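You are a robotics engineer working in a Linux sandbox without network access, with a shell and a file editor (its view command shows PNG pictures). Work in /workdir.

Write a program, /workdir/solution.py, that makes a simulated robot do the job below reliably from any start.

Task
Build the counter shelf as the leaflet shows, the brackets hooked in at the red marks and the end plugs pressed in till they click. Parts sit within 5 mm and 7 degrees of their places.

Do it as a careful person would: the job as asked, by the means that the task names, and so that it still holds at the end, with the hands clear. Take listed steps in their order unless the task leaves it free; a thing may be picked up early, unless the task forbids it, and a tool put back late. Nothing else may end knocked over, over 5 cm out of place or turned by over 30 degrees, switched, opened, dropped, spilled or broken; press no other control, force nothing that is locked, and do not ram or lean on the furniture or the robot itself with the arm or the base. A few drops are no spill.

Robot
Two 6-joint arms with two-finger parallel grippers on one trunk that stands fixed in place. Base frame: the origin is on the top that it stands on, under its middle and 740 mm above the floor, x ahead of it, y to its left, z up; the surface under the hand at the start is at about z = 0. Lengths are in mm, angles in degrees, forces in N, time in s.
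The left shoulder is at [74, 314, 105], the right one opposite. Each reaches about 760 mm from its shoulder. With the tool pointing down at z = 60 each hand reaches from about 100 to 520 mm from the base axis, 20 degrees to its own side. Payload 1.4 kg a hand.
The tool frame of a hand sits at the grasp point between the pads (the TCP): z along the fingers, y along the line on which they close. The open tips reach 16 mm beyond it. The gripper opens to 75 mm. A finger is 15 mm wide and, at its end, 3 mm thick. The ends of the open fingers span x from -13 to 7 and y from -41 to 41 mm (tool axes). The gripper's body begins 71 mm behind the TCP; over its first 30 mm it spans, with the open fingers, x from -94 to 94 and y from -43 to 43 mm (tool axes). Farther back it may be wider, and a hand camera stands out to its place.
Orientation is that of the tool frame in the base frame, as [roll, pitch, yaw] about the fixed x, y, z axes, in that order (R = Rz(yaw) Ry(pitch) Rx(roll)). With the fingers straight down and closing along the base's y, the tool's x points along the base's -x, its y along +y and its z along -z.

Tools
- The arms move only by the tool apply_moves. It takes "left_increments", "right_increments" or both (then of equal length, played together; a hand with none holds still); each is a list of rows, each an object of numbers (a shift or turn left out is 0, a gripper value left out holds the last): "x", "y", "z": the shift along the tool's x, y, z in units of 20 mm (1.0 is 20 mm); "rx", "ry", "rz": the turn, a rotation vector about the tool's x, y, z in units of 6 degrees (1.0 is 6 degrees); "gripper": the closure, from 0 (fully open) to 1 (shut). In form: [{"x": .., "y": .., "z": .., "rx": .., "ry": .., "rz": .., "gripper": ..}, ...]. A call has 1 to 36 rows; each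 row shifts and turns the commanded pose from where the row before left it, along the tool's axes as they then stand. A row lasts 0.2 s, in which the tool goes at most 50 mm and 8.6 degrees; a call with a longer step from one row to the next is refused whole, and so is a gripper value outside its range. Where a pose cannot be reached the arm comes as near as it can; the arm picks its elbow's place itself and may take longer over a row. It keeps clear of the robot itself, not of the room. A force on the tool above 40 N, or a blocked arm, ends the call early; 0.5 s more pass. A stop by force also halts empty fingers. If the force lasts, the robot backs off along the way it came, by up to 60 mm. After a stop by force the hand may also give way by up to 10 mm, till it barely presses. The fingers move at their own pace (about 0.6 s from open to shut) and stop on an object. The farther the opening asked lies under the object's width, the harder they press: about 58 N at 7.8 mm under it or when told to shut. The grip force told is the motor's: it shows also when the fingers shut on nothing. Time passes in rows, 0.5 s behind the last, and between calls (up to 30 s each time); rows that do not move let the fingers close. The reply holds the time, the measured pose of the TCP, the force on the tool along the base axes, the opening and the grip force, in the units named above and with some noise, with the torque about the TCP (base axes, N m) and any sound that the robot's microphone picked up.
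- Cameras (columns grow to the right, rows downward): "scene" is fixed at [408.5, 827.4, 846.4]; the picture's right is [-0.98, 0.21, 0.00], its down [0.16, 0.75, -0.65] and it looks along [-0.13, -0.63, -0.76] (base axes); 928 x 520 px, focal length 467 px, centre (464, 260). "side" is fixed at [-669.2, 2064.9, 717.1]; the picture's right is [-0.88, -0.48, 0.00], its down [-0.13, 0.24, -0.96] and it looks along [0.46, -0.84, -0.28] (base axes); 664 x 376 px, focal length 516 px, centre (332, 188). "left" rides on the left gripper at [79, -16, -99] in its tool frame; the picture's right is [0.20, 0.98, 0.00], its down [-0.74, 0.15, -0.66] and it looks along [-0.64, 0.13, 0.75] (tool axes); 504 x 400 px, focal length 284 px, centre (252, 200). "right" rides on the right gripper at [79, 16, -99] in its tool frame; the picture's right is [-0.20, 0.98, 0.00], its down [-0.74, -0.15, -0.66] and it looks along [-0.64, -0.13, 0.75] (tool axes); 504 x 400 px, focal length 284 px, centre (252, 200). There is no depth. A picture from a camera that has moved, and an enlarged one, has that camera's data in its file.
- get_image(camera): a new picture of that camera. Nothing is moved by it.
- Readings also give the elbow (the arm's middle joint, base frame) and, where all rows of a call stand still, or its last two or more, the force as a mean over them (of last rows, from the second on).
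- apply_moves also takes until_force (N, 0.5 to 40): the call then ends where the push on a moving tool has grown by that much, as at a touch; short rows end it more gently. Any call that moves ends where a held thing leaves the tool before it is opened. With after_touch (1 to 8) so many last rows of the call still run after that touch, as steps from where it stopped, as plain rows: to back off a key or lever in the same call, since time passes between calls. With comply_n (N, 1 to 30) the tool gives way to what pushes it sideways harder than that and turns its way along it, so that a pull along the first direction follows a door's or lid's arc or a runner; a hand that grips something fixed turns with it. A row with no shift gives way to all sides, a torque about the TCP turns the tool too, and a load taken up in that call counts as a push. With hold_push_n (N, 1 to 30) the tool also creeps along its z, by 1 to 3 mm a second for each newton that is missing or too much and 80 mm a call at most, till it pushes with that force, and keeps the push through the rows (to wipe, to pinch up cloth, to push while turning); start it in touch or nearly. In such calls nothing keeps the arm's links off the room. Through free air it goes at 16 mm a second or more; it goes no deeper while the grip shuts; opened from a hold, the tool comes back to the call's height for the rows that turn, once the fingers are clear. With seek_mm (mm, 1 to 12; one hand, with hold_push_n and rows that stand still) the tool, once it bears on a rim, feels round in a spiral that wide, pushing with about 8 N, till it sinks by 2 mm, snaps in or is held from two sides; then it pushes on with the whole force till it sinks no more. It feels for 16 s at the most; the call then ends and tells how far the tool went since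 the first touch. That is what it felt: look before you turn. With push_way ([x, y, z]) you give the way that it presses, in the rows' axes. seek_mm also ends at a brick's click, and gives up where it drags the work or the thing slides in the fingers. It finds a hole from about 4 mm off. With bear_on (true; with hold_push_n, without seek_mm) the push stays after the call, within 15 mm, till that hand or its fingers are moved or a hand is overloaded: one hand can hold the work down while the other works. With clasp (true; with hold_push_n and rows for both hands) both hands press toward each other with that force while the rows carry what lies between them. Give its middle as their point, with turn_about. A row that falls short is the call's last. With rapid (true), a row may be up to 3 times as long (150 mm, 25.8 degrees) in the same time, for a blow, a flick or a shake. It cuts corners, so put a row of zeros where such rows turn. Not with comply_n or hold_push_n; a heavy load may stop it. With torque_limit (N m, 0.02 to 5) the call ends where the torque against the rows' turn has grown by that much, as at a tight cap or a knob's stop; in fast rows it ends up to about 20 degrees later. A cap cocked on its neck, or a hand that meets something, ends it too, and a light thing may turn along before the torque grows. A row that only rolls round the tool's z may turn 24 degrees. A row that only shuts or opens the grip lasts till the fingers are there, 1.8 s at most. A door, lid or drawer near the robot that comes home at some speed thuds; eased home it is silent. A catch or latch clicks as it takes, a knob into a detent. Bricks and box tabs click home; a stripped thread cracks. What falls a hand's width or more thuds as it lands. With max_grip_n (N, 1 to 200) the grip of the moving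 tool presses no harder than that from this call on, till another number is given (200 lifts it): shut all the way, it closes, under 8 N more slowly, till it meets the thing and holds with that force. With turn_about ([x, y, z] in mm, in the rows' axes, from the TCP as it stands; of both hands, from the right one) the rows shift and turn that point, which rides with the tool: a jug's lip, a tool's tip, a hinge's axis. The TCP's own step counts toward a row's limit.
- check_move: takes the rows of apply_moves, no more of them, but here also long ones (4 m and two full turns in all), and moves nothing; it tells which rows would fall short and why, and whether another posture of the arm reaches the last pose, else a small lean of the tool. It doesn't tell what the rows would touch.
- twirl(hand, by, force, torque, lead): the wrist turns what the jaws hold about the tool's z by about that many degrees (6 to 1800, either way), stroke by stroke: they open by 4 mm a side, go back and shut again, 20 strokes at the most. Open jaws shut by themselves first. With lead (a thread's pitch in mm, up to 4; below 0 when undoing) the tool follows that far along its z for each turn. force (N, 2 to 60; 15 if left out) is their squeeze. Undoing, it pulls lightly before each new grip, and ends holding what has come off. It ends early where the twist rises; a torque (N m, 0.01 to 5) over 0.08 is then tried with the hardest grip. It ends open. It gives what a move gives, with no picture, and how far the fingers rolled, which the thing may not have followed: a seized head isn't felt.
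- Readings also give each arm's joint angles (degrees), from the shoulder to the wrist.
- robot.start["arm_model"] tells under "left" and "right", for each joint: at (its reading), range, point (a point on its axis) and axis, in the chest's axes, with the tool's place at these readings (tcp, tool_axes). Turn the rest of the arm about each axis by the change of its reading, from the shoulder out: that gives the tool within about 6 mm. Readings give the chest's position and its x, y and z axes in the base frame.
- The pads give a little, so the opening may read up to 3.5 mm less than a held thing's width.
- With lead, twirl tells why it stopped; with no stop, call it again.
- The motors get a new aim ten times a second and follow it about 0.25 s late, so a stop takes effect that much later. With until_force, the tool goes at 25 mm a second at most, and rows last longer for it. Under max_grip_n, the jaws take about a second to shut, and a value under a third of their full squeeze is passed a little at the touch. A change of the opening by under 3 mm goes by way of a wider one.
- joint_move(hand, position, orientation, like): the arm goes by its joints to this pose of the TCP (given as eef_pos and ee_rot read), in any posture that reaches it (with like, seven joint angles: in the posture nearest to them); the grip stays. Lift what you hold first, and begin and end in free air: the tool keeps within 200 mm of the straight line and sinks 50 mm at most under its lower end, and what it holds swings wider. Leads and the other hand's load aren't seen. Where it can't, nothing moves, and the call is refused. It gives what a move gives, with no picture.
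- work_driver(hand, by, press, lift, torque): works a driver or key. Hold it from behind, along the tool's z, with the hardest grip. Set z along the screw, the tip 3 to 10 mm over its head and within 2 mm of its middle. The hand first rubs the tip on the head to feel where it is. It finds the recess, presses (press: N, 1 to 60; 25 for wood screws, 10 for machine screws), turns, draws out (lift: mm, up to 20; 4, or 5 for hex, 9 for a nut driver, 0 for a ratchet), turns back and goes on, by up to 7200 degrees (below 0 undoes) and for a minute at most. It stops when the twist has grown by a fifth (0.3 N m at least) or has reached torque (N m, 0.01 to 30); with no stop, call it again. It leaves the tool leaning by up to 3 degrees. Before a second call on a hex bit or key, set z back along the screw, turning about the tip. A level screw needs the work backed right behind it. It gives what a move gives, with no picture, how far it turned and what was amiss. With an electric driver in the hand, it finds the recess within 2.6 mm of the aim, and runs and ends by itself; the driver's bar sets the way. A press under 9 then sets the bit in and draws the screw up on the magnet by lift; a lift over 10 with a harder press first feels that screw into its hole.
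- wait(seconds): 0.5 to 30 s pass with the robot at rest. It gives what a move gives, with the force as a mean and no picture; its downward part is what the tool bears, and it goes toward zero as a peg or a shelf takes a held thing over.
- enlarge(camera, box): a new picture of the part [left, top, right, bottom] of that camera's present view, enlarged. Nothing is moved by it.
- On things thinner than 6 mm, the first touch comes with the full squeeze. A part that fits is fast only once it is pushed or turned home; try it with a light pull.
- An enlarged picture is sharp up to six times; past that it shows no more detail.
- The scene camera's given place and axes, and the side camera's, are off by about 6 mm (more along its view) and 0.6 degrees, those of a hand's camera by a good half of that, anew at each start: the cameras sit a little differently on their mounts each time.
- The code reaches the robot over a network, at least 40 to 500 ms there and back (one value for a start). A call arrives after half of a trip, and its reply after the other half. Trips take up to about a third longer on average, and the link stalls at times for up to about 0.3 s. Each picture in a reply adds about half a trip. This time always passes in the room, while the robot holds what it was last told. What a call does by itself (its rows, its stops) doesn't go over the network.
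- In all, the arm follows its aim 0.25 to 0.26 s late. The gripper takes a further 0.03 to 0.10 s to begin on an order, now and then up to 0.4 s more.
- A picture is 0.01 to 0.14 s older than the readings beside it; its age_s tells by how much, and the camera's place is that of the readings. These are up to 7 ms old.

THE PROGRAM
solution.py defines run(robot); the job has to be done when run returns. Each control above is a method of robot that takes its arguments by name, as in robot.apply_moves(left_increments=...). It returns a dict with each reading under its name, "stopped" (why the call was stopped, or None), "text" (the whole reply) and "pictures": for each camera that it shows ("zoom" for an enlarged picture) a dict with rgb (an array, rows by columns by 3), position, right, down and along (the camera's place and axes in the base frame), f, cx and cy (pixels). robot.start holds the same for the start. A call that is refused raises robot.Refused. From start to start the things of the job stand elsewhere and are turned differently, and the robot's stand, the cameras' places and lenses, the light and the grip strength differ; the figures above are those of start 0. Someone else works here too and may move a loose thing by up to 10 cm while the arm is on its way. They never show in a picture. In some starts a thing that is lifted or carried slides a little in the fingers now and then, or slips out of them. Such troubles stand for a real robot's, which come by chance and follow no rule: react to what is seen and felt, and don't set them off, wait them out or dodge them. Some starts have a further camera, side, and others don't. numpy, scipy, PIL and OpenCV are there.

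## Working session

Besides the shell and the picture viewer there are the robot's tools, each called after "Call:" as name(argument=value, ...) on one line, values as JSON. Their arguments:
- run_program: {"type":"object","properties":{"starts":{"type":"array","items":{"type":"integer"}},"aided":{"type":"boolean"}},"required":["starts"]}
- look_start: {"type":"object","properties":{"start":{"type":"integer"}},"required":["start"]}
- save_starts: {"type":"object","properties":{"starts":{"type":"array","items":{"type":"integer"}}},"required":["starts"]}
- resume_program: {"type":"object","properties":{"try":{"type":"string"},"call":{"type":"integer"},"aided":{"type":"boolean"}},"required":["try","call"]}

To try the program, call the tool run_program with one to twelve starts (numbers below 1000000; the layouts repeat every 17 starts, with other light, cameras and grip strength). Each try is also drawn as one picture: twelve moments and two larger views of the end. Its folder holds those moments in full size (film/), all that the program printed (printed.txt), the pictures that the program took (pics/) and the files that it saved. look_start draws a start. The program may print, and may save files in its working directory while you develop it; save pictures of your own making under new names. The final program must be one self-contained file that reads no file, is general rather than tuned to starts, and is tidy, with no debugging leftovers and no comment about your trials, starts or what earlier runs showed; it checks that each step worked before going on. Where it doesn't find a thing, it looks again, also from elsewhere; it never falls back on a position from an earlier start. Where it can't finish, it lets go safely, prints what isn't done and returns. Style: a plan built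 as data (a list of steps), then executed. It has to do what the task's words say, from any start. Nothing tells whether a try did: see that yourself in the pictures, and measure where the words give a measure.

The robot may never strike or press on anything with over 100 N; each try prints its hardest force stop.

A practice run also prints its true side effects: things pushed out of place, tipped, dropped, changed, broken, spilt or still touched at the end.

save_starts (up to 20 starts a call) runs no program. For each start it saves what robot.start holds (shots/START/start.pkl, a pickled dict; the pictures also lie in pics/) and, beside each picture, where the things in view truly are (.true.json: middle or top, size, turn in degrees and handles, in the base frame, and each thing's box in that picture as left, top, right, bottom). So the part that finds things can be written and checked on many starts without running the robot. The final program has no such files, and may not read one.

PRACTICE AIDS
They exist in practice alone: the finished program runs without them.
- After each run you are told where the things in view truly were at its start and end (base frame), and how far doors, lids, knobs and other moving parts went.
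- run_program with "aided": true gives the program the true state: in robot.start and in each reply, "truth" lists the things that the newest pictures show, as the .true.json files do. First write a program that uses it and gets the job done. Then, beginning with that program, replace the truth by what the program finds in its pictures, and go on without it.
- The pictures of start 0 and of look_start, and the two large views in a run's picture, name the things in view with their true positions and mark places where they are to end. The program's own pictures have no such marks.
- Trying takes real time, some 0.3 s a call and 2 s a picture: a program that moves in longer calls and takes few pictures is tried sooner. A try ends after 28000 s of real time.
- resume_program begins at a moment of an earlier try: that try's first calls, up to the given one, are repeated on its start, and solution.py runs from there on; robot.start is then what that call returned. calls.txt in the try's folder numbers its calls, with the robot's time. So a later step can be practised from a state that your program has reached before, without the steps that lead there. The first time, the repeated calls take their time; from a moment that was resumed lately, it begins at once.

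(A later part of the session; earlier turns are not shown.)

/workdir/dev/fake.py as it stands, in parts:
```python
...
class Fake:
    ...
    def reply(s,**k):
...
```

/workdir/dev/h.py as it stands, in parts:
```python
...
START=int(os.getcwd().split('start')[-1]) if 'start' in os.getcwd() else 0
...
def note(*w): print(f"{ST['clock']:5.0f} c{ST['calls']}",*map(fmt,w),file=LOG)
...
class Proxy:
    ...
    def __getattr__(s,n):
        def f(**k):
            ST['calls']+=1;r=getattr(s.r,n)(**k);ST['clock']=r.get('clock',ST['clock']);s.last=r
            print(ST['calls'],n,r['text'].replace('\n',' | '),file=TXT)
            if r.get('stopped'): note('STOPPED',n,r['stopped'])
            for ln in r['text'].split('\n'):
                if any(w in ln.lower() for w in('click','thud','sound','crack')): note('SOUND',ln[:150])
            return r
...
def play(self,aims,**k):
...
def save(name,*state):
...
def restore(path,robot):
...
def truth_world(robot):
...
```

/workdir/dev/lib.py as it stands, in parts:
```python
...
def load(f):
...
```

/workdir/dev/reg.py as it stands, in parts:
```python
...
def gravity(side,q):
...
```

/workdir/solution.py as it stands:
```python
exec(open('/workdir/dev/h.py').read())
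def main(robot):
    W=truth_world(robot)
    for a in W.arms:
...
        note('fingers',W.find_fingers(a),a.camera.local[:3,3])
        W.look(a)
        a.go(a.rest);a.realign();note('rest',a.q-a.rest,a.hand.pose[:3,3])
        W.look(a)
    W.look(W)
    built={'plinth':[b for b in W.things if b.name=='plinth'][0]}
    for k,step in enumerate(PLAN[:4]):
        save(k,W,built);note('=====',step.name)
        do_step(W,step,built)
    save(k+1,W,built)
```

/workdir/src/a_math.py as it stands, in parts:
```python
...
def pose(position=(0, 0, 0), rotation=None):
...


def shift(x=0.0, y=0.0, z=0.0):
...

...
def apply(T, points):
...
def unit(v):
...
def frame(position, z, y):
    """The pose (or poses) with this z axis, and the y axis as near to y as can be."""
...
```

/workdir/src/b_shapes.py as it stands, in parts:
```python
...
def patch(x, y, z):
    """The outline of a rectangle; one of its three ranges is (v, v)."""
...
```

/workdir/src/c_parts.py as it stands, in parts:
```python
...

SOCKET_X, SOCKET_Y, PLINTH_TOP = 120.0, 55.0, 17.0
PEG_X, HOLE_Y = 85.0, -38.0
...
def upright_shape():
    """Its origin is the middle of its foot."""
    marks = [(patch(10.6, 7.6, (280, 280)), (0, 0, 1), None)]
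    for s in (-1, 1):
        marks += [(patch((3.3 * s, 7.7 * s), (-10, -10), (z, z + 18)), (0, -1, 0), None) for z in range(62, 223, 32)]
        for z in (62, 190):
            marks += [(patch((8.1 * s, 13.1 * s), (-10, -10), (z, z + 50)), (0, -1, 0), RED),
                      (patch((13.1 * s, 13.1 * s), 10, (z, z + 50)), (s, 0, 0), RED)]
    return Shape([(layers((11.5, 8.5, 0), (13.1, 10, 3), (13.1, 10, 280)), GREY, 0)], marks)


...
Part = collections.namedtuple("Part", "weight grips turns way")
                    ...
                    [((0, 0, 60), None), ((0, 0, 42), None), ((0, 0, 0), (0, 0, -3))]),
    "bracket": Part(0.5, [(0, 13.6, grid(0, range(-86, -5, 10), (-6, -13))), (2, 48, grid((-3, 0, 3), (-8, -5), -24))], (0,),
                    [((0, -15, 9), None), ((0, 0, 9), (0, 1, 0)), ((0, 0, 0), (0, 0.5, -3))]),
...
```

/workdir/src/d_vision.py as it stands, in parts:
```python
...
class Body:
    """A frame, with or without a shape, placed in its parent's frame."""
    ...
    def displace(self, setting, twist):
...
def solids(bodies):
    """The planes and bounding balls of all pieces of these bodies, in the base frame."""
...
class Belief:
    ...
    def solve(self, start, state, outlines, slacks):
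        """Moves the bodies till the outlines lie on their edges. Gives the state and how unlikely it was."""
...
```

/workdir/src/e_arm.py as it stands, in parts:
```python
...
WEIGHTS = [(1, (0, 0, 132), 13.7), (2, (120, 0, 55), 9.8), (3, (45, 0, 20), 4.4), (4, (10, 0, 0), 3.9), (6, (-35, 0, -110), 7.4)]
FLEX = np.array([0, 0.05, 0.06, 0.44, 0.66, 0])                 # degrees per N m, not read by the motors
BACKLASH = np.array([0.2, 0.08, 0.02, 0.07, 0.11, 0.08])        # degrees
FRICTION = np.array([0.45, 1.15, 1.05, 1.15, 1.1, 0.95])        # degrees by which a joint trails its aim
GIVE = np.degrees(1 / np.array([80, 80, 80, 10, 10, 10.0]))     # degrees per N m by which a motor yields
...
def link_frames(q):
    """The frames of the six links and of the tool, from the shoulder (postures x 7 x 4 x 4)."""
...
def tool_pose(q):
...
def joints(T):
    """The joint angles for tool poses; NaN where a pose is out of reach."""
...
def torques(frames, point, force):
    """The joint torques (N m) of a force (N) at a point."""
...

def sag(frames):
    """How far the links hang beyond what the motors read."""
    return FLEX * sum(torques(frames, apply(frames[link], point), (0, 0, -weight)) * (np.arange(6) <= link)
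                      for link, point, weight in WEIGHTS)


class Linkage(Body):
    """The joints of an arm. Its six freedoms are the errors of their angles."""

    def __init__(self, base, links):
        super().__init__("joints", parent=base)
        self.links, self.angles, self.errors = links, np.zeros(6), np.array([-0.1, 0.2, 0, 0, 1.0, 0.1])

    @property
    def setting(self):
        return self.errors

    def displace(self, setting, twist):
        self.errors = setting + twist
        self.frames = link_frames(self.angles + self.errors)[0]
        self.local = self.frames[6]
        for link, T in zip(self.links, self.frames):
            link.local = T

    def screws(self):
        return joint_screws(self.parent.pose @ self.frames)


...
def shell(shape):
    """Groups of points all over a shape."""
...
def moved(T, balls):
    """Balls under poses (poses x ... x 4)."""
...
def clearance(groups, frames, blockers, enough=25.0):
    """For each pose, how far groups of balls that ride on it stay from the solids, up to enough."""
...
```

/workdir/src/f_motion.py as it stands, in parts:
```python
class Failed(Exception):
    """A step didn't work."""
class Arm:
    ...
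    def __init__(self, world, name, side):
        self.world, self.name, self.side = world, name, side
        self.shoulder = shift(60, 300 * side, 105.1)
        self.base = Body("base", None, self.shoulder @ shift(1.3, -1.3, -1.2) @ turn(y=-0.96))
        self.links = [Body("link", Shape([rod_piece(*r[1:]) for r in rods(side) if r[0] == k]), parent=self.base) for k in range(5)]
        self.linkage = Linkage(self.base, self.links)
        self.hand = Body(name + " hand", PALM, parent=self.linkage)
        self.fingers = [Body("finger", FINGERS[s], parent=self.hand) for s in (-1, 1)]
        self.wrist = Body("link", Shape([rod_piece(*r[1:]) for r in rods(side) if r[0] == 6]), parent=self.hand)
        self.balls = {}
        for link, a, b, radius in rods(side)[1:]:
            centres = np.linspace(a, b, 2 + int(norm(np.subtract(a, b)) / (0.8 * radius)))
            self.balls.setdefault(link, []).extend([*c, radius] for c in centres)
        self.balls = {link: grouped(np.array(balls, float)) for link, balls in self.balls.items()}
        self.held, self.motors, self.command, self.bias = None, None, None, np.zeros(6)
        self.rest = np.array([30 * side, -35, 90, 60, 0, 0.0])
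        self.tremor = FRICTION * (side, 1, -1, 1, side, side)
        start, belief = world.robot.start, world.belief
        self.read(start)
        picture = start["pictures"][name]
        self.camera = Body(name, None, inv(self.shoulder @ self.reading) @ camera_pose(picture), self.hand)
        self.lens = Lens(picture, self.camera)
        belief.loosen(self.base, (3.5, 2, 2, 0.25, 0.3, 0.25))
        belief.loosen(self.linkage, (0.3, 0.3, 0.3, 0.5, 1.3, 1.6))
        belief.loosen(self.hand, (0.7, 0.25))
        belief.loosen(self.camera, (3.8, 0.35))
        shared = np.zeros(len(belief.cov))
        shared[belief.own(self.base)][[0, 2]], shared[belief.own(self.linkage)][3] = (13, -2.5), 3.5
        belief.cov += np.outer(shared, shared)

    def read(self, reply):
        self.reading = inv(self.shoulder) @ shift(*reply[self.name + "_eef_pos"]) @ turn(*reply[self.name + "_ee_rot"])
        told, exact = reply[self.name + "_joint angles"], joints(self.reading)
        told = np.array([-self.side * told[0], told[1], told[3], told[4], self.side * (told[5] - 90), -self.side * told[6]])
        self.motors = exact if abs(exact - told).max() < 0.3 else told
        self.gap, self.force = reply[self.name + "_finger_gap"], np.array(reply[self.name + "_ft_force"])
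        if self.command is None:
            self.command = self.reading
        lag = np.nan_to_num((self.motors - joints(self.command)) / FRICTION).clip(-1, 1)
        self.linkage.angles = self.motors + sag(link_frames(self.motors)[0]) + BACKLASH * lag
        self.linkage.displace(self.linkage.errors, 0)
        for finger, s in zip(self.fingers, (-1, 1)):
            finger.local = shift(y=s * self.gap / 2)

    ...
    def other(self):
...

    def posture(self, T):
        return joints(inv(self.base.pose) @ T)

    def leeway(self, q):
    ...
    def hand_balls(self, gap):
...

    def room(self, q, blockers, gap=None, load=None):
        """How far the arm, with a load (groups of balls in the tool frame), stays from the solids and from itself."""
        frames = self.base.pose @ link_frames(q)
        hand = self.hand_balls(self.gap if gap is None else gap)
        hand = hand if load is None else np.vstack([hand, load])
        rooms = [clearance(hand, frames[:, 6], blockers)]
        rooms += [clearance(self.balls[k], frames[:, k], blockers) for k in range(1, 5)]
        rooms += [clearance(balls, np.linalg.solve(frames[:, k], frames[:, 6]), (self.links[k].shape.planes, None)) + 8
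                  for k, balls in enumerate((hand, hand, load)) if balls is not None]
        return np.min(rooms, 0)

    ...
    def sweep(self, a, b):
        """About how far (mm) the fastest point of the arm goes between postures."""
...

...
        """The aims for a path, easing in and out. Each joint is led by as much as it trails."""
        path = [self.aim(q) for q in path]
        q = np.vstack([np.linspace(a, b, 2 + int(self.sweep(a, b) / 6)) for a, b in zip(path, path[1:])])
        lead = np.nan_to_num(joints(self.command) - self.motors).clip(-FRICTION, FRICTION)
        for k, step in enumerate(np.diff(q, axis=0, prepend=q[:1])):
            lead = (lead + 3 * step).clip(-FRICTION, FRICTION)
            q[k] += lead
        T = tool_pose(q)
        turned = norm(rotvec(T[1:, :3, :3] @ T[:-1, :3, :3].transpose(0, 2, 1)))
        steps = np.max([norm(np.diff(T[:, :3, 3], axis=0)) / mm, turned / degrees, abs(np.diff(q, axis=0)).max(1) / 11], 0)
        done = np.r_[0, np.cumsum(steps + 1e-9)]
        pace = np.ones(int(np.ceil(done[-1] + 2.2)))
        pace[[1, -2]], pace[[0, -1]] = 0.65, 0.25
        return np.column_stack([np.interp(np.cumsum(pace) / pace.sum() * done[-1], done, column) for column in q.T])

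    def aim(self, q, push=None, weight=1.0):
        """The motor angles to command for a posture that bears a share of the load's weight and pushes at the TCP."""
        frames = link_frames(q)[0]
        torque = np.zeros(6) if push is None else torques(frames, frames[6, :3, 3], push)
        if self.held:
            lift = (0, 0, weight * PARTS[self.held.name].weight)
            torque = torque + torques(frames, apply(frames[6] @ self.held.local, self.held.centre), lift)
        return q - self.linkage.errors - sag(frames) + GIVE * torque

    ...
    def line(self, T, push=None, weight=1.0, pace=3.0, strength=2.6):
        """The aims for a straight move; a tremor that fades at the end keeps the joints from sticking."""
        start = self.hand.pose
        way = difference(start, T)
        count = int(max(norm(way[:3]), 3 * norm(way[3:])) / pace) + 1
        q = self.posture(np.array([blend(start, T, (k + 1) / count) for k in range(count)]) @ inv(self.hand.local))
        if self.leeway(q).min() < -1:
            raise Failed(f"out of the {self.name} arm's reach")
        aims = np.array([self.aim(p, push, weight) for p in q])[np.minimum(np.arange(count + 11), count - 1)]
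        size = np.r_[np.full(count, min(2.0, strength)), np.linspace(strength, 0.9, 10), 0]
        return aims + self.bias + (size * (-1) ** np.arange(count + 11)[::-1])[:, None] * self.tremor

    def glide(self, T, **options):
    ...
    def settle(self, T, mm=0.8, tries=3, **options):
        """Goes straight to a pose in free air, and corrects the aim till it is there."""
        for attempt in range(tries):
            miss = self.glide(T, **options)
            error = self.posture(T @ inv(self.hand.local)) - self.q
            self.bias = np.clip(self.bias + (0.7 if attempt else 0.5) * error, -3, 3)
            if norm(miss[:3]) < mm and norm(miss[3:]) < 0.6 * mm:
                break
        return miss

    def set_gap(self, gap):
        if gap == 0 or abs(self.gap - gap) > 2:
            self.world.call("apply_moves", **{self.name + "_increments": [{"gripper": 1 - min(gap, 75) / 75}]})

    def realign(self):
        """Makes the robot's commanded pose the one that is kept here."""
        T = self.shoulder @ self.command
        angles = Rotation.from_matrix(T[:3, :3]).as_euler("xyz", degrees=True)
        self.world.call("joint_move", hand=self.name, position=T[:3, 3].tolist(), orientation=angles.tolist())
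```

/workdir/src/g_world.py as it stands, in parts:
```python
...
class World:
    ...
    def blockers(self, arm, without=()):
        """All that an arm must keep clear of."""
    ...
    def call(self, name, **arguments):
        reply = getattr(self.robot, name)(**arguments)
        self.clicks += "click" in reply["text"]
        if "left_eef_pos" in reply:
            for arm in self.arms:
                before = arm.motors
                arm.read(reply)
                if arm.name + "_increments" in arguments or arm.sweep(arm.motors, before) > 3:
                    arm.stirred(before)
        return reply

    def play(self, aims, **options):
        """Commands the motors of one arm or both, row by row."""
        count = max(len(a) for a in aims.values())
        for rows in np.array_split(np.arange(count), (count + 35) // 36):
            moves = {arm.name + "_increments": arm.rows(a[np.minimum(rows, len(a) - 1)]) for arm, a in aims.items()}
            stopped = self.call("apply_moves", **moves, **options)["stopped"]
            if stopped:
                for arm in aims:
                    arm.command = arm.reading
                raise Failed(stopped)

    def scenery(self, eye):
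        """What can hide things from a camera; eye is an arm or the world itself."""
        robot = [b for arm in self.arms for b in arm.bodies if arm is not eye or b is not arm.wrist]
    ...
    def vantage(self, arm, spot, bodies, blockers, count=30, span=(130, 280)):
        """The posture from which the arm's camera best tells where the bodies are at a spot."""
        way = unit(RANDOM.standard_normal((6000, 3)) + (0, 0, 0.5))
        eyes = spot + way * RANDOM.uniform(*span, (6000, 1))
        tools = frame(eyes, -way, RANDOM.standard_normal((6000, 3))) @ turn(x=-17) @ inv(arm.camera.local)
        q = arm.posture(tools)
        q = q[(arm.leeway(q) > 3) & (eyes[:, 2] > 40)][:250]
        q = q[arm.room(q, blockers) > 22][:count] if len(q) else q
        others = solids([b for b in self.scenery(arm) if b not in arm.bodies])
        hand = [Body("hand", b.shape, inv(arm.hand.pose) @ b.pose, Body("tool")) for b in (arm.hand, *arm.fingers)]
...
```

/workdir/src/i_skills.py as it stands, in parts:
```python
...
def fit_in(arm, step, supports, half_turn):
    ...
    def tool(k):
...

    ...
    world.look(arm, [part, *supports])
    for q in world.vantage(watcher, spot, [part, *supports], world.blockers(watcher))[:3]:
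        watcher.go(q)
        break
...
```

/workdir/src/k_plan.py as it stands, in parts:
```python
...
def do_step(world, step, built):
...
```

View /workdir/v/m.png

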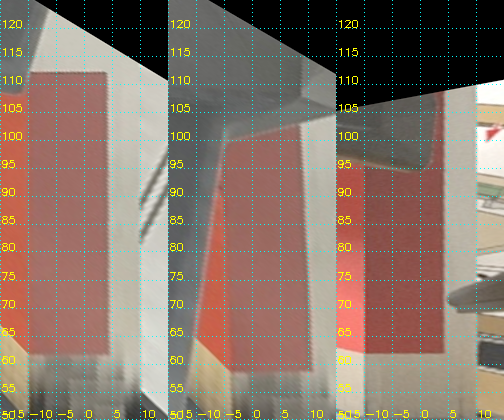

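```bash
cd /workdir; export OMP_NUM_THREADS=1
python3 - <<'E'
def sub(p,*pairs):
    p='src/'+p;s=open(p).read()
    for a,b in zip(pairs[::2],pairs[1::2]):
        assert a in s,(p,a);s=s.replace(a,b)
    open(p,'w').write(s)
open('dev/ed.py','w').write('''def sub(p,*pairs):
    p='/workdir/src/'+p if '/' not in p else '/workdir/'+p;s=open(p).read()
    for a,b in zip(pairs[::2],pairs[1::2]):
        assert a in s,(p,a);s=s.replace(a,b)
    open(p,'w').write(s)
def between(p,a,b,new):
    p='/workdir/src/'+p if '/' not in p else '/workdir/'+p;s=open(p).read();i=s.index(a);j=s.index(b,i) if b else len(s)
    open(p,'w').write(s[:i]+new+s[j:])
''')
exec(open('dev/ed.py').read())
sub('c_parts.py','patch((13.1 * s, 13.1 * s), 10, (z, z + 50))','patch((13.1 * s, 13.1 * s), (-10, 4), (z, z + 50))','PLINTH_TOP = 120.0, 55.0, 17.0','PLINTH_TOP = 120.0, 55.0, 17.5')
between('e_arm.py','def sag(frames)','class Linkage','''def gravity(frames):
    """The joint torques of the arm's own weight."""
    return sum(torques(frames, apply(frames[link], point), (0, 0, -weight)) * (np.arange(6) <= link)
               for link, point, weight in WEIGHTS)


def friction(q):
    """By how much each joint trails its aim in a posture."""
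    return FRICTION + DRAG * abs(gravity(link_frames(q)[0]))


''')
between('e_arm.py','FRICTION =','GIVE =','''FRICTION = np.array([0.45, 0.6, 0.4, 1.2, 1.2, 1.1])            # degrees by which a joint trails its aim
DRAG = np.array([0, 0.11, 0.13, 0, 0, 0])                       # more of it, per N m that the joint bears
DROOP = np.array([0, 0.05, 0.02, 0.2, 0, 0])                    # degrees per N m by which a motor rests below its aim
''')
sub('f_motion.py','self.tremor = FRICTION * (side, 1, -1, 1, side, side)','self.tremor = np.array([side, 1, -1, 1, side, side])',
'(self.motors - joints(self.command)) / FRICTION)','(self.motors - joints(self.command)) / friction(self.motors))',
'self.motors + sag(link_frames(self.motors)[0])','self.motors + FLEX * gravity(link_frames(self.motors)[0])',
'- sag(frames) + GIVE','- (FLEX + DROOP) * gravity(frames) + GIVE')
between('f_motion.py','    def paced','        T = tool_pose(q)','''    def led(self, aims):
        """The aims, with each joint led by as much as it will trail."""
        lead, result = np.nan_to_num(joints(self.command) - self.motors), []
        limits = np.linspace(friction(aims[0]), friction(aims[-1]), len(aims))
        for q, step, limit in zip(aims, np.diff(aims, axis=0, prepend=aims[:1]), limits):
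            lead = (lead + 2 * step).clip(-limit, limit)
            result.append(q + lead)
        return np.array(result)

    def paced(self, path, mm=35.0, degrees=7.0):
        """The aims for a path, easing in and out."""
        path = [self.aim(q) for q in path]
        q = self.led(np.vstack([np.linspace(a, b, 2 + int(self.sweep(a, b) / 6)) for a, b in zip(path, path[1:])]))
''')
sub('f_motion.py','''        return aims + self.bias + (size * (-1) ** np.arange(count + 11)[::-1])[:, None] * self.tremor
''','''        return aims + self.bias + (size * (-1) ** np.arange(count + 11)[::-1])[:, None] * self.tremor * friction(q[-1])
''','(0.7 if attempt else 0.5) * error, -3, 3)','0.5 * error, -2, 2)','''        if gap == 0 or abs(self.gap - gap) > 2:
''','''        if gap == 0 or abs(self.gap - gap) > 2:
            if self.sweep(joints(self.command), self.motors) > 12:
                self.world.play({self: self.motors[None]}, rapid=True)
''','''1 - min(gap, 75) / 75}]})
''','''1 - min(gap, 75) / 75}]})
            self.realign_if_short()
''','''    def realign(self):''','''    def realign_if_short(self):
        if self.name + " hand out of reach" in self.world.text:
            self.realign()

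    def realign(self):''')
sub('g_world.py','''        self.clicks += "click" in reply["text"]
''','''        self.text = reply["text"]
        self.clicks += "click" in self.text
''','''        for rows in np.array_split''','''        commands, some = {arm: arm.command for arm in aims}, np.linspace(0, 1, min(count, 30) + 1)[1:]
        self.call("check_move", **{arm.name + "_increments": arm.rows(a[np.round(some * (len(a) - 1)).astype(int)]) for arm, a in aims.items()})
        for arm in aims:
            arm.command = commands[arm]
        for rows in np.array_split''','''                raise Failed(stopped)
''','''                raise Failed(stopped)
            for arm in aims:
                arm.realign_if_short()
''')
sub('dev/h.py',"            if r.get('stopped')","            if 'out of reach' in r['text'] or (n=='check_move' and 'short' in r['text']): note('REACH',n,[l[:200] for l in r['text'].split('\\n') if 'reach' in l or 'short' in l])\n            if r.get('stopped')")
sub('c_parts.py','"bracket": Part(0.5','"bracket": Part(0.7')
E

```

```text
(no output)
```

Call:
run_program(starts=[7])

```text
start 7: the program ran to its end; ended at 302 s after 181 calls; force stops 0; side effects: cs bracket is still touched; picture: runs/020_start7/film.png
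truly, at the start (base frame, mm): shelf plinth middle [296.0, 70.0, 35.0], turned -90.0 degrees; slotted upright middle [381.0, 330.0, 28.0], turned -90.0 degrees; hook bracket middle [313.0, 383.0, 35.0], turned -90.0 degrees; hook bracket middle [468.0, 383.0, 35.0], turned -90.0 degrees; shelf board middle [381.0, 490.0, 56.0], turned -180.0 degrees; front rail middle [401.0, 433.0, 24.0], turned 0.0 degrees; slotted upright middle [379.0, -201.0, 28.0], turned -90.0 degrees; hook bracket middle [353.0, -127.0, 7.0], turned -30.0 degrees; hook bracket middle [466.0, -254.0, 35.0], turned -90.0 degrees; shelf board middle [379.0, -361.0, 56.0], turned 0.0 degrees; front rail middle [399.0, -304.0, 24.0], turned 0.0 degrees; end plug middle [147.0, 396.0, 12.0], turned 160.0 degrees; end plug middle [244.0, -308.0, 20.0], turned -90.0 degrees; shelf parts tray middle [379.0, -279.0, 21.0], turned -90.0 degrees; shelf parts tray middle [381.0, 408.0, 21.0], turned -90.0 degrees; counter shelf leaflet middle [512.0, 70.0, 133.0], turned -90.0 degrees
truly, at the end (base frame, mm): shelf plinth middle [296.0, 70.0, 35.0], turned -90.0 degrees; slotted upright middle [351.0, -50.0, 158.0], turned -90.0 degrees; hook bracket middle [292.0, 191.0, 103.0], turned -90.0 degrees; hook bracket middle [468.0, 383.0, 35.0], turned -90.0 degrees; shelf board middle [381.0, 489.0, 56.0], turned -180.0 degrees; front rail middle [401.0, 433.0, 24.0], turned 0.0 degrees; slotted upright middle [350.0, 191.0, 158.0], turned -90.0 degrees; hook bracket middle [353.0, -127.0, 7.0], turned -30.0 degrees; hook bracket middle [466.0, -254.0, 35.0], turned -90.0 degrees; shelf board middle [379.0, -361.0, 56.0], turned 0.0 degrees; front rail middle [399.0, -304.0, 24.0], turned 0.0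 degrees; end plug middle [147.0, 396.0, 12.0], turned 160.0 degrees; end plug middle [244.0, -308.0, 20.0], turned -90.0 degrees; counter shelf leaflet middle [512.0, 70.0, 133.0], turned -90.0 degrees; shelf parts tray middle [381.0, 408.0, 21.0], turned -90.0 degrees; shelf parts tray middle [379.0, -279.0, 21.0], turned -90.0 degrees
```

```bash
cd /workdir; grep "check_move" runs/020_start7/text.txt | cut -d' ' -f2- | sort | uniq -c | sort -rn | head -5 | cut -c1-400; grep -v "^ *\(File\|\^\|~\)\|  pic\|  mv" runs/020_start7/log.txt | cut -c1-230 
```

```text
     58 check_move every row is in reach
      1 check_move left hand would fall short: row 2, 4, 6 (row 2: the arm would meet the other arm; short by 22.0 mm and 7.0 degrees; no clear posture reaches the last pose from here; it does with the tool turned by [-13.0, 0.0, -8.0] degrees about the base axes)
    2 c3 fingers True [79.1 -16.1 -100.4]
    8 c7 rest [-0.4 0.1 -0.1 -0.2 0.8 0.3] [269.2 417.3 371.4]
   10 c11 fingers True [79.7 16.5 -100.0]
   16 c15 rest [-0.3 0.1 -0.3 0.2 -0.2 -0.1] [258.3 -419.3 370.8]
   16 c17 CHECKPOINT 0 cpu 2.93
   16 c17 ===== left upright
   16 c17 left [380.8 330.8 28.3] 22 1 2.67 0.78 0.72 0.81
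   16 c17 right [379.2 -202.1 27.9] 39 11 3.03 0.63 0.95 0.97
   16 c17 grasp right [0.0 -5.9 141.0] [0.0 1.0 -0.2] [0.0 -0.2 -1.0] 26.20
   29 c23 pre [1.4 -0.8 -2.2 -0.2 -0.1 -0.2]
   38 c28 at [0.0 1.6 -0.2 0.0 0.1 0.1]
   40 c29 gap 25.70
   45 c31 lift [-0.9 0.2 3.2 0.1 -0.3 0.0]
   48 c33 lift2 [0.6 -1.2 0.0 -0.0 0.1 0.2]
   60 c41 off [0.1 -7.6 -25.5 -2.2 2.0 -1.0] 1.45
   73 c47 settled [1.5 -1.2 -3.6 -0.8 0.1 -0.2]
   73 c49 off [1.5 -3.2 -2.6 -0.8 -0.5 -0.3] 1.40
   84 c55 settled [-0.6 -0.7 0.8 -0.3 0.1 0.2]
   84 c57 off [-1.6 -2.0 0.3 -0.4 0.2 0.1] 1.38
   96 c63 settled [0.1 0.9 6.5 0.7 -0.1 0.1]
  100 c65 way 1 [-0.5 0.2 -5.1 -0.3 0.2 0.1] [0.0 3.6 -0.6]
  100 c67 off [-1.1 -0.8 -5.8 -0.3 0.3 0.0]
  109 c69 way 2 [-0.4 -0.2 -3.0 0.0 -0.3 -0.1] [0.3 0.1 1.7]
  109 c71 off [0.7 -0.9 -3.0 0.1 -0.4 -0.1]
  116 c74 back [-2.1 -0.9 4.2 0.6 -0.5 -0.2]
  116 c77 final [0.3 -0.8 -0.4 0.0 0.4 0.2] [-120.8 54.7 17.9 1.0]
  133 c83 CHECKPOINT 1 cpu 8.58
  133 c83 ===== right upright
  133 c83 left [380.3 330.3 28.7] 22 2 3.02 0.71 1.00 0.81
  133 c83 grasp left [0.0 -5.9 101.0] [0.0 1.0 -0.2] [0.0 -0.2 -1.0] 26.20
  144 c89 pre [-0.2 1.1 -2.7 0.0 0.1 -0.0]
  152 c94 at [1.0 -0.1 1.0 0.2 -0.2 -0.0]
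  154 c95 gap 25.70
  160 c97 lift [0.1 -0.6 2.6 0.0 -0.6 0.1]
  163 c99 lift2 [-1.1 0.4 -0.1 -0.0 0.1 0.0]
  179 c108 off [-8.5 3.5 -17.7 0.8 1.2 -0.5] 1.64
  192 c114 settled [-0.3 -1.3 0.9 -0.1 -0.1 -0.1]
  192 c116 off [-0.4 -1.3 1.0 -0.4 -0.2 0.0] 1.43
  202 c122 settled [0.7 0.1 0.7 -0.1 0.0 -0.1]
  202 c124 off [0.4 0.4 0.8 -0.1 0.0 0.0] 1.36
  208 c126 way 1 [0.3 0.7 -7.1 0.7 0.3 0.0] [-0.2 -0.1 -2.1]
  208 c128 off [-0.2 2.3 -7.3 0.8 0.4 0.1]
  218 c130 way 2 [0.1 0.4 -0.5 0.0 -0.6 0.5] [-0.3 0.0 2.4]
  218 c132 off [0.5 0.4 -0.6 0.1 -0.2 0.4]
  224 c135 back [-1.2 -0.6 8.2 -1.4 -0.7 0.3]
  224 c138 final [0.5 0.1 -0.3 -0.0 0.1 -0.3] [120.1 54.5 17.8 1.0]
  243 c144 CHECKPOINT 2 cpu 13.25
  243 c144 ===== lower left bracket
  243 c144 left [312.5 383.7 35.5] 124 34 3.46 1.00 1.00 0.96
  243 c144 left [468.1 383.4 34.6] 70 19 3.46 1.00 1.00 0.96
  243 c144 right [465.7 -254.5 35.6] 95 0 0.00 0.90 0.00 0.81
  243 c144 grasp left [0.0 -69.0 -7.8] [0.0 0.5 -0.9] [0.0 -0.9 -0.5] 13.60
  254 c150 pre [-1.2 1.2 -0.3 0.0 -0.1 0.4]
  259 c153 at [-1.0 0.6 0.0 0.0 0.0 0.3]
  260 c154 gap 12.70
  266 c156 lift [0.9 0.8 3.7 0.3 -0.6 0.2]
  269 c158 lift2 [-0.3 0.2 0.7 -0.1 -0.1 -0.0]
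  281 c166 off [14.3 -1.7 3.3 -0.4 -0.6 -0.2] 0.66
  293 c172 settled [0.2 0.3 0.5 0.1 0.1 -0.1]
  293 c174 off [0.4 0.6 0.4 0.2 0.0 -0.0] 0.74
  299 c176 way 1 [-0.5 -0.4 -0.6 -0.1 0.5 -0.1] [-0.5 -1.1 -0.7]
  299 c178 off [0.1 -0.1 -0.9 0.1 0.7 -0.2]
  299 c179 REACH check_move ['left hand would fall short: row 2, 4, 6 (row 2: the arm would meet the other arm; short by 22.0 mm and 7.0 degrees; no clear posture reaches the last pose from here; it does with the tool turned by [-
  301 c180 REACH apply_moves ['left hand out of reach, approached as far as the arm can: row 3 (row 3: the arm would meet the other arm; short by 20.0 mm and 6.0 degrees)']
  301 c181 Traceback (most recent call last):
    do_step(W,step,built)
    fit_in(arm, step, supports, half_turn)
    note("way", k, arm.glide(tool(k), push=push, pace=2, strength=2.2, weight=1 - last), arm.force)
    self.world.play({self: self.line(T, **options)}, rapid=True)
    arm.realign_if_short()
    self.realign()
    self.world.call("joint_move", hand=self.name, position=T[:3, 3].tolist(), orientation=angles.tolist())
    reply = getattr(self.robot, name)(**arguments)
Refused: it found no way there; nothing moved

  301 c181 END cpu 17.87
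```

```bash
cd /workdir; export OMP_NUM_THREADS=1; cat > dev/t5.py <<'E'
exec(open('/workdir/dev/lib.py').read())
from fake import Fake
R=pickle.load(open('runs/020_start7/rec.pkl','rb'));W=World(Fake(7))
last={r[1]:r for r in R[:-1]}
for a in W.arms: a.linkage.angles=last[a.name][5];a.linkage.displace(np.zeros(6),0);print(a.name,a.q,a.hand.pose[:3,3],a.hand.pose[:3,2])
L,Rr=W.arms;fr=L.base.pose@link_frames(L.q)
for b in Rr.bodies: print(b.name,[clearance(g,fr[:,k],solids([b]),200).round(0) for g,k in [(L.balls[6],6),(shell(PALM),6),(L.hand_balls(13),6)]+[(L.balls[k],k) for k in range(1,5)]])
E
python3 dev/t5.py; ls runs/020_start7/film; grep "^16[1-9] \|^17[0-9] " runs/020_start7/text.txt | grep -o "right_finger_gap: [0-9.]*" | tail -1
```

```text
left [-34.37 -25.13 125.61  51.13  16.51 -31.81] [273.86 183.3  131.97] [ 0.55 -0.02 -0.83]
right [54.75  9.1  84.95 42.   11.71 11.79] [280.12  84.6  211.68] [ 0.24  0.67 -0.7 ]
right hand [array([42]), array([75]), array([42]), array([177]), array([100]), array([25]), array([42])]
link [array([66]), array([90]), array([66]), array([194]), array([112]), array([40]), array([63])]
finger [array([81]), array([55]), array([55]), array([200]), array([180]), array([106]), array([113])]
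finger [array([24]), array([15]), array([15]), array([169]), array([72]), array([11]), array([33])]
link [array([200]), array([200]), array([200]), array([200]), array([200]), array([200]), array([200])]
link [array([200]), array([200]), array([200]), array([200]), array([200]), array([200]), array([200])]
link [array([128]), array([149]), array([128]), array([200]), array([116]), array([116]), array([125])]
link [array([80]), array([110]), array([80]), array([200]), array([112]), array([57]), array([77])]
link [array([76]), array([122]), array([76]), array([200]), array([114]), array([49]), array([73])]
00_0s.png
01_16s.png
02_35s.png
03_54s.png
04_73s.png
05_96s.png
06_122s.png
07_152s.png
08_185s.png
09_220s.png
10_259s.png
11_302s.png
right_finger_gap: 47.8
```

```bash
cd /workdir; cp solution.py dev/asm1.py; cat > solution.py <<'E'
exec(open('/workdir/dev/h.py').read())
import re
def main(robot):
    W=truth_world(robot);L,R=W.arms;rnd=np.random.default_rng(START);out=[]
    for a in W.arms:
        T=a.hand.pose.copy();T[2,3]=165;W.play({a:a.paced([a.q,a.posture(T)])});a.go(a.rest);a.realign()
        a.set_gap({7:36,24:13}[START] if a is L else 13)
    for rep in range(4):
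        while True:
            q=rnd.uniform([0,-30,50,-60,-70,-110],[90,50,140,80,70,110]);p=(R.base.pose@tool_pose(q))[:3,3]
            if 200<p[0]<330 and -60<p[1]<60 and 200<p[2]<380 and R.room(q,W.blockers(R))[0]>24: break
        R.go(q);R.realign();B=solids(R.bodies);n=0
        for it in range(4000):
            z=unit(rnd.standard_normal(3));T=frame(R.hand.pose[:3,3]+rnd.standard_normal(3)*(14 if it%4 else 50),z,rnd.standard_normal(3))
            Q=L.posture(np.array([T@shift(z=-d) for d in np.arange(150,-40,-2.5)]))
            ok=L.leeway(Q)>2;k=np.append(~ok,True).argmax()
            if k<30: continue
            Q=Q[:k];fr=L.base.pose@link_frames(Q)
            room=np.min([clearance(L.hand_balls(L.gap),fr[:,6],B,60)]+[clearance(L.balls[j],fr[:,j],B,60) for j in range(1,5)],0)
            if room[0]<40 or room.min()>-6: continue
            e=(room<-6).argmax();Q=Q[max(0,e-27):e+1];room=room[max(0,e-27):e+1];way=np.linspace(L.q,Q[0],8)[1:-1]
            if L.room(np.linspace(L.q,Q[0],20),B).min()<22: continue
            c=L.command;rows=L.rows(np.vstack([way,Q])-L.linkage.errors);L.command=c
            try: t=robot.check_move(left_increments=rows)['text']
            except robot.Refused as x: continue
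            m=re.search(r'short: row (\d+)',t);first=int(m.group(1))-7 if m else len(Q)
            out.append((R.motors.copy(),R.gap,L.gap,Q-L.linkage.errors,room,first,t));n+=1
            if n>=60: break
        note('rep',n)
    pickle.dump(out,open('guard.pkl','wb'))
E
sed -i "s/if 'out of reach' in r\['text'\] or (n=='check_move' and 'short' in r\['text'\])/if 'out of reach' in r['text'] or (n=='check_move' and 'short' in r['text'] and not globals().get('re'))/" dev/h.py
```

```text
(no output)
```

Call:
run_program(starts=[7,24])

```text
start 7: the program ran to its end; ended at 61 s after 52 calls; force stops 0; side effects: none; picture: runs/021_start7/film.png
truly, at the start (base frame, mm): shelf plinth middle [296.0, 70.0, 35.0], turned -90.0 degrees; slotted upright middle [381.0, 330.0, 28.0], turned -90.0 degrees; hook bracket middle [313.0, 383.0, 35.0], turned -90.0 degrees; hook bracket middle [468.0, 383.0, 35.0], turned -90.0 degrees; shelf board middle [381.0, 490.0, 56.0], turned -180.0 degrees; front rail middle [401.0, 433.0, 24.0], turned 0.0 degrees; slotted upright middle [379.0, -201.0, 28.0], turned -90.0 degrees; hook bracket middle [353.0, -127.0, 7.0], turned -30.0 degrees; hook bracket middle [466.0, -254.0, 35.0], turned -90.0 degrees; shelf board middle [379.0, -361.0, 56.0], turned 0.0 degrees; front rail middle [399.0, -304.0, 24.0], turned 0.0 degrees; end plug middle [147.0, 396.0, 12.0], turned 160.0 degrees; end plug middle [244.0, -308.0, 20.0], turned -90.0 degrees; shelf parts tray middle [379.0, -279.0, 21.0], turned -90.0 degrees; shelf parts tray middle [381.0, 408.0, 21.0], turned -90.0 degrees; counter shelf leaflet middle [512.0, 70.0, 133.0], turned -90.0 degrees
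truly, at the end (base frame, mm): shelf plinth middle [296.0, 70.0, 35.0], turned -90.0 degrees; slotted upright middle [381.0, 330.0, 28.0], turned -90.0 degrees; hook bracket middle [313.0, 383.0, 35.0], turned -90.0 degrees; hook bracket middle [468.0, 383.0, 35.0], turned -90.0 degrees; shelf board middle [381.0, 490.0, 56.0], turned -180.0 degrees; front rail middle [401.0, 433.0, 24.0], turned 0.0 degrees; slotted upright middle [379.0, -201.0, 28.0], turned -90.0 degrees; hook bracket middle [353.0, -127.0, 7.0], turned -30.0 degrees; hook bracket middle [466.0, -254.0, 35.0], turned -90.0 degrees; shelf board middle [379.0, -361.0, 56.0], turned 0.0 degrees; front rail middle [399.0, -304.0, 24.0], turned 0.0 degrees; end plug middle [147.0, 396.0, 12.0], turned 160.0 degrees; end plug middle [244.0, -308.0, 20.0], turned -90.0 degrees; counter shelf leaflet middle [512.0, 70.0, 133.0], turned -90.0 degrees; shelf parts tray middle [379.0, -279.0, 21.0], turned -90.0 degrees; shelf parts tray middle [381.0, 408.0, 21.0], turned -90.0 degrees

start 24: the program ran to its end; ended at 90 s after 136 calls; force stops 0; side effects: none; picture: runs/021_start24/film.png
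truly, at the start (base frame, mm): shelf plinth middle [296.0, 70.0, 35.0], turned -90.0 degrees; slotted upright middle [381.0, 330.0, 28.0], turned -90.0 degrees; hook bracket middle [313.0, 383.0, 35.0], turned -90.0 degrees; hook bracket middle [468.0, 383.0, 35.0], turned -90.0 degrees; shelf board middle [381.0, 490.0, 56.0], turned -180.0 degrees; front rail middle [401.0, 433.0, 24.0], turned 0.0 degrees; slotted upright middle [379.0, -201.0, 28.0], turned -90.0 degrees; hook bracket middle [353.0, -127.0, 7.0], turned -30.0 degrees; hook bracket middle [466.0, -254.0, 35.0], turned -90.0 degrees; shelf board middle [379.0, -361.0, 56.0], turned 0.0 degrees; front rail middle [399.0, -304.0, 24.0], turned 0.0 degrees; end plug middle [147.0, 396.0, 12.0], turned 160.0 degrees; end plug middle [244.0, -308.0, 20.0], turned -90.0 degrees; shelf parts tray middle [379.0, -279.0, 21.0], turned -90.0 degrees; shelf parts tray middle [381.0, 408.0, 21.0], turned -90.0 degrees; counter shelf leaflet middle [512.0, 70.0, 133.0], turned -90.0 degrees
truly, at the end (base frame, mm): shelf plinth middle [296.0, 70.0, 35.0], turned -90.0 degrees; slotted upright middle [381.0, 330.0, 28.0], turned -90.0 degrees; hook bracket middle [313.0, 383.0, 35.0], turned -90.0 degrees; hook bracket middle [468.0, 383.0, 35.0], turned -90.0 degrees; shelf board middle [381.0, 490.0, 56.0], turned -180.0 degrees; front rail middle [401.0, 433.0, 24.0], turned 0.0 degrees; slotted upright middle [379.0, -201.0, 28.0], turned -90.0 degrees; hook bracket middle [353.0, -127.0, 7.0], turned -30.0 degrees; hook bracket middle [466.0, -254.0, 35.0], turned -90.0 degrees; shelf board middle [379.0, -361.0, 56.0], turned 0.0 degrees; front rail middle [399.0, -304.0, 24.0], turned 0.0 degrees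; end plug middle [147.0, 396.0, 12.0], turned 160.0 degrees; end plug middle [244.0, -308.0, 20.0], turned -90.0 degrees; counter shelf leaflet middle [512.0, 70.0, 133.0], turned -90.0 degrees; shelf parts tray middle [381.0, 408.0, 21.0], turned -90.0 degrees; shelf parts tray middle [379.0, -279.0, 21.0], turned -90.0 degrees
```

```bash
cd /workdir; export OMP_NUM_THREADS=1; grep -h "rep\|END\|Error" runs/021_*/log.txt; cat > dev/t6.py <<'E'
exec(open('/workdir/dev/lib.py').read())
from fake import Fake
W=World(Fake(7));L,R=W.arms
for a in W.arms: a.base.local=a.shoulder
def put(a,q,g):
    a.linkage.angles=q;a.linkage.displace(np.zeros(6),0)
    for f,s in zip(a.fingers,(-1,1)): f.local=shift(y=s*g/2)
res=collections.defaultdict(list)
for f in glob.glob('runs/021_*/guard.pkl'):
    for qr,gr,gl,Q,room,first,t in pickle.load(open(f,'rb')):
        if first<1 or ('other arm' not in t and first<len(Q)): res['bad'].append(first);continue
        put(R,qr,gr);q=Q[min(first,len(Q)-1)];fr=L.base.pose@link_frames(q)
        G=dict(fin=(np.vstack([moved(shift(y=s*gl/2),shell(FINGERS[s]))[0] for s in (-1,1)]),6),palm=(shell(PALM),6),wrist=(L.balls[6],6),**{f'l{k}':(L.balls[k],k) for k in range(1,5)})
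        H=dict(fin=R.fingers,palm=[R.hand],wrist=[R.wrist],**{f'l{k}':[R.links[k]] for k in range(1,5)})
        d={(a,b):clearance(g,fr[:,k],solids(H[b]),80)[0] for a,(g,k) in G.items() for b in H};k=min(d,key=d.get)
        res[tuple(sorted(k))].append(round(d[k]) if first<len(Q) else -99)
for k,v in res.items(): print(k,len(v),np.percentile(v,[0,10,25,50,75,90,100]))
E
python3 dev/t6.py
```

```text
   24 c30 rep 13
   40 c67 rep 34
   60 c73 rep 3
   69 c136 rep 60
   69 c136 END cpu 19.35
   21 c25 rep 10
   32 c28 rep 0
   45 c31 rep 0
   54 c52 rep 18
   54 c52 END cpu 15.20
('fin', 'fin') 44 [-99. -99. -99. -99. -99. -99. -99.]
('fin', 'palm') 82 [-99. -99. -99. -99. -99. -99. -99.]
('palm', 'wrist') 5 [-99. -99. -99. -99. -99. -99. -99.]
('l4', 'wrist') 1 [-99. -99. -99. -99. -99. -99. -99.]
('wrist', 'wrist') 2 [-99. -99. -99. -99. -99. -99. -99.]
('fin', 'wrist') 3 [-99. -99. -99. -99. -99. -99. -99.]
('palm', 'palm') 1 [-99. -99. -99. -99. -99. -99. -99.]
```

```bash
cd /workdir; export OMP_NUM_THREADS=1; cat runs/021_*/text.txt | grep check_move | cut -d' ' -f2- | cut -c1-150 | sort | uniq -c | sort -rn | head -4; python3 - <<'E'
exec(open('/workdir/dev/ed.py').read())
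sub('i_skills.py','''    for q in world.vantage(watcher, spot, [part, *supports], world.blockers(watcher))[:3]:
''','''    busy = [world.blockers(watcher)] + [solids(arm.ghost(arm.posture(tool(k)))) for k in range(len(PARTS[part.name].way))]
    for q in world.vantage(watcher, spot, [part, *supports], [np.vstack(b) for b in zip(*busy)])[:3]:
''')
sub('f_motion.py','''    def posture(self, T):''','''    def ghost(self, q, gap=None):
        """The arm's bodies as they would stand in a posture."""
        frames = self.base.pose @ link_frames(q)[0]
        gap = self.gap if gap is None else gap
        places = [frames[6]] * 2 + [frames[6] @ shift(y=s * gap / 2) for s in (-1, 1)] + list(frames[:5])
        return [Body(b.name, b.shape, T) for b, T in zip(self.bodies, places)]

    def posture(self, T):''')
sub('g_world.py','''        q = q[arm.room(q, blockers) > 22][:count] if len(q) else q
''','''        q = q[arm.room(q, blockers) > 22] if len(q) else q
        q = q[arm.room(q, solids(arm.other.bodies), enough=60) > 55][:count] if len(q) else q
''')
sub('f_motion.py','def room(self, q, blockers, gap=None, load=None):','def room(self, q, blockers, gap=None, load=None, enough=25.0):',
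'frames[:, 6], blockers)]','frames[:, 6], blockers, enough)]','frames[:, k], blockers) for','frames[:, k], blockers, enough) for',
'''        rooms += [clearance(balls, np.linalg.solve(frames[:, k], frames[:, 6]), (self.links[k].shape.planes, None)) + 8
''','''        rooms += [clearance(balls, np.linalg.solve(frames[:, k], frames[:, 6]), (self.links[k].shape.planes, None)) + enough - 17
''')
E
cat > solution.py <<'E'
exec(open('/workdir/dev/h.py').read())
def main(robot):
    W,built=restore('/workdir/runs/020_start7/ck_2.pkl',robot)
    for k in (2,3,6,7):
        step=PLAN[k];note('=====',step.name)
        do_step(W,step,built);save(k+1,W,built)
E
grep -n "" runs/020_start7/calls.txt | sed -n '142,146p'
```

```text
    155 check_move every row is in reach
142:142 234.9 s apply_moves
143:143 235.2 s check_move
144:144 242.9 s apply_moves
145:145 244.7 s apply_moves
146:146 245.0 s check_move
```

Call:
resume_program(try="020_start7", call=144)

```text
start 7: the program ran to its end; ended at 366 s after 72 calls; force stops 0; side effects: cs bracket is still touched; picture: runs/022_start7/film.png
truly, at the start (base frame, mm): shelf plinth middle [296.0, 70.0, 35.0], turned -90.0 degrees; slotted upright middle [381.0, 330.0, 28.0], turned -90.0 degrees; hook bracket middle [313.0, 383.0, 35.0], turned -90.0 degrees; hook bracket middle [468.0, 383.0, 35.0], turned -90.0 degrees; shelf board middle [381.0, 490.0, 56.0], turned -180.0 degrees; front rail middle [401.0, 433.0, 24.0], turned 0.0 degrees; slotted upright middle [379.0, -201.0, 28.0], turned -90.0 degrees; hook bracket middle [353.0, -127.0, 7.0], turned -30.0 degrees; hook bracket middle [466.0, -254.0, 35.0], turned -90.0 degrees; shelf board middle [379.0, -361.0, 56.0], turned 0.0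 degrees; front rail middle [399.0, -304.0, 24.0], turned 0.0 degrees; end plug middle [147.0, 396.0, 12.0], turned 160.0 degrees; end plug middle [244.0, -308.0, 20.0], turned -90.0 degrees; shelf parts tray middle [379.0, -279.0, 21.0], turned -90.0 degrees; shelf parts tray middle [381.0, 408.0, 21.0], turned -90.0 degrees; counter shelf leaflet middle [512.0, 70.0, 133.0], turned -90.0 degrees
truly, at the end (base frame, mm): shelf plinth middle [296.0, 70.0, 35.0], turned -90.0 degrees; slotted upright middle [351.0, -50.0, 158.0], turned -90.0 degrees; hook bracket middle [292.0, 190.0, 98.0], turned -90.0 degrees; hook bracket middle [468.0, 383.0, 35.0], turned -90.0 degrees; shelf board middle [381.0, 489.0, 56.0], turned -180.0 degrees; front rail middle [401.0, 433.0, 24.0], turned 0.0 degrees; slotted upright middle [350.0, 190.0, 158.0], turned -90.0 degrees; hook bracket middle [353.0, -127.0, 7.0], turned -30.0 degrees; hook bracket middle [260.0, -52.0, 107.0], turned -89.0 degrees; shelf board middle [379.0, -361.0, 56.0], turned 0.0 degrees; front rail middle [399.0, -304.0, 24.0], turned 0.0 degrees; end plug middle [147.0, 396.0, 12.0], turned 160.0 degrees; end plug middle [244.0, -308.0, 20.0], turned -90.0 degrees; shelf parts tray middle [379.0, -279.0, 21.0], turned -90.0 degrees; counter shelf leaflet middle [512.0, 70.0, 133.0], turned -90.0 degrees; shelf parts tray middle [381.0, 408.0, 21.0], turned -90.0 degrees
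```

```bash
cd /workdir; ls runs | tail -2; grep -v "^ *\(File\|\^\|~\)\|  pic\|  mv" runs/022*/log.txt | cut -c1-230 
```

```text
021_start7
022_start7
  243 c144 ===== lower left bracket
  243 c144 left [312.5 383.7 35.5] 124 34 3.46 1.00 1.00 0.96
  243 c144 left [468.1 383.4 34.6] 70 19 3.46 1.00 1.00 0.96
  243 c144 right [465.7 -254.5 35.6] 95 0 0.00 0.90 0.00 0.81
  243 c144 grasp left [0.0 -69.0 -7.8] [0.0 0.5 -0.9] [0.0 -0.9 -0.5] 13.60
  254 c150 pre [-1.8 1.1 -0.9 0.1 -0.0 0.6]
  262 c155 at [-0.3 1.9 1.2 0.0 -0.2 0.4]
  264 c156 gap 12.70
  269 c158 lift [1.1 -0.1 3.6 0.2 -0.5 -0.4]
  272 c160 lift2 [0.5 -0.1 0.2 0.1 0.0 -0.1]
  284 c168 off [14.4 -0.8 -0.5 0.1 -0.7 0.0] 0.65
  296 c174 settled [-0.5 -0.5 0.2 0.1 -0.0 -0.2]
  296 c176 off [-0.0 -0.6 0.2 0.2 0.4 -0.1] 0.76
  302 c178 way 1 [-0.4 -0.3 0.2 -0.1 0.4 -0.1] [-1.3 -0.9 -1.1]
  302 c180 off [0.2 0.4 -0.2 -0.0 0.7 0.0]
  307 c182 way 2 [0.5 0.4 0.4 -0.3 0.1 0.1] [-0.5 -0.5 2.1]
  307 c184 off [0.2 1.8 -0.4 -0.2 0.2 0.4]
  314 c187 back [-0.7 -0.0 3.0 -0.2 -0.3 0.2]
  314 c190 final [1.1 0.4 -0.3 0.3 1.3 0.9] [0.4 -11.1 102.3 1.0]
  331 c196 CHECKPOINT 3 cpu 6.40
  331 c196 ===== lower right bracket
  331 c196 left [467.6 383.2 34.6] 93 36 3.46 1.00 1.00 0.96
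  331 c196 right [465.8 -254.5 35.5] 95 38 3.46 1.00 1.00 0.96
  331 c196 grasp right [0.0 -69.0 -7.8] [0.0 0.5 -0.9] [0.0 -0.9 -0.5] 13.60
  342 c202 pre [-0.8 0.8 -3.7 -0.2 -0.4 0.1]
  351 c207 at [-0.9 -0.4 0.4 -0.0 -0.2 -0.1]
  352 c208 gap 12.70
  357 c210 lift [-0.4 0.6 4.2 0.1 -0.4 0.0]
  361 c212 lift2 [-0.0 0.9 0.3 -0.0 -0.2 0.1]
  366 c216 Traceback (most recent call last):
    do_step(W,step,built);save(k+1,W,built)
    fit_in(arm, step, supports, half_turn)
    for q in world.vantage(watcher, spot, [part, *supports], [np.vstack(b) for b in zip(*busy)])[:3]:
    raise Failed(f"the {arm.name} hand finds no place to look from")
prog.Failed: the left hand finds no place to look from

  366 c216 END cpu 8.31
```

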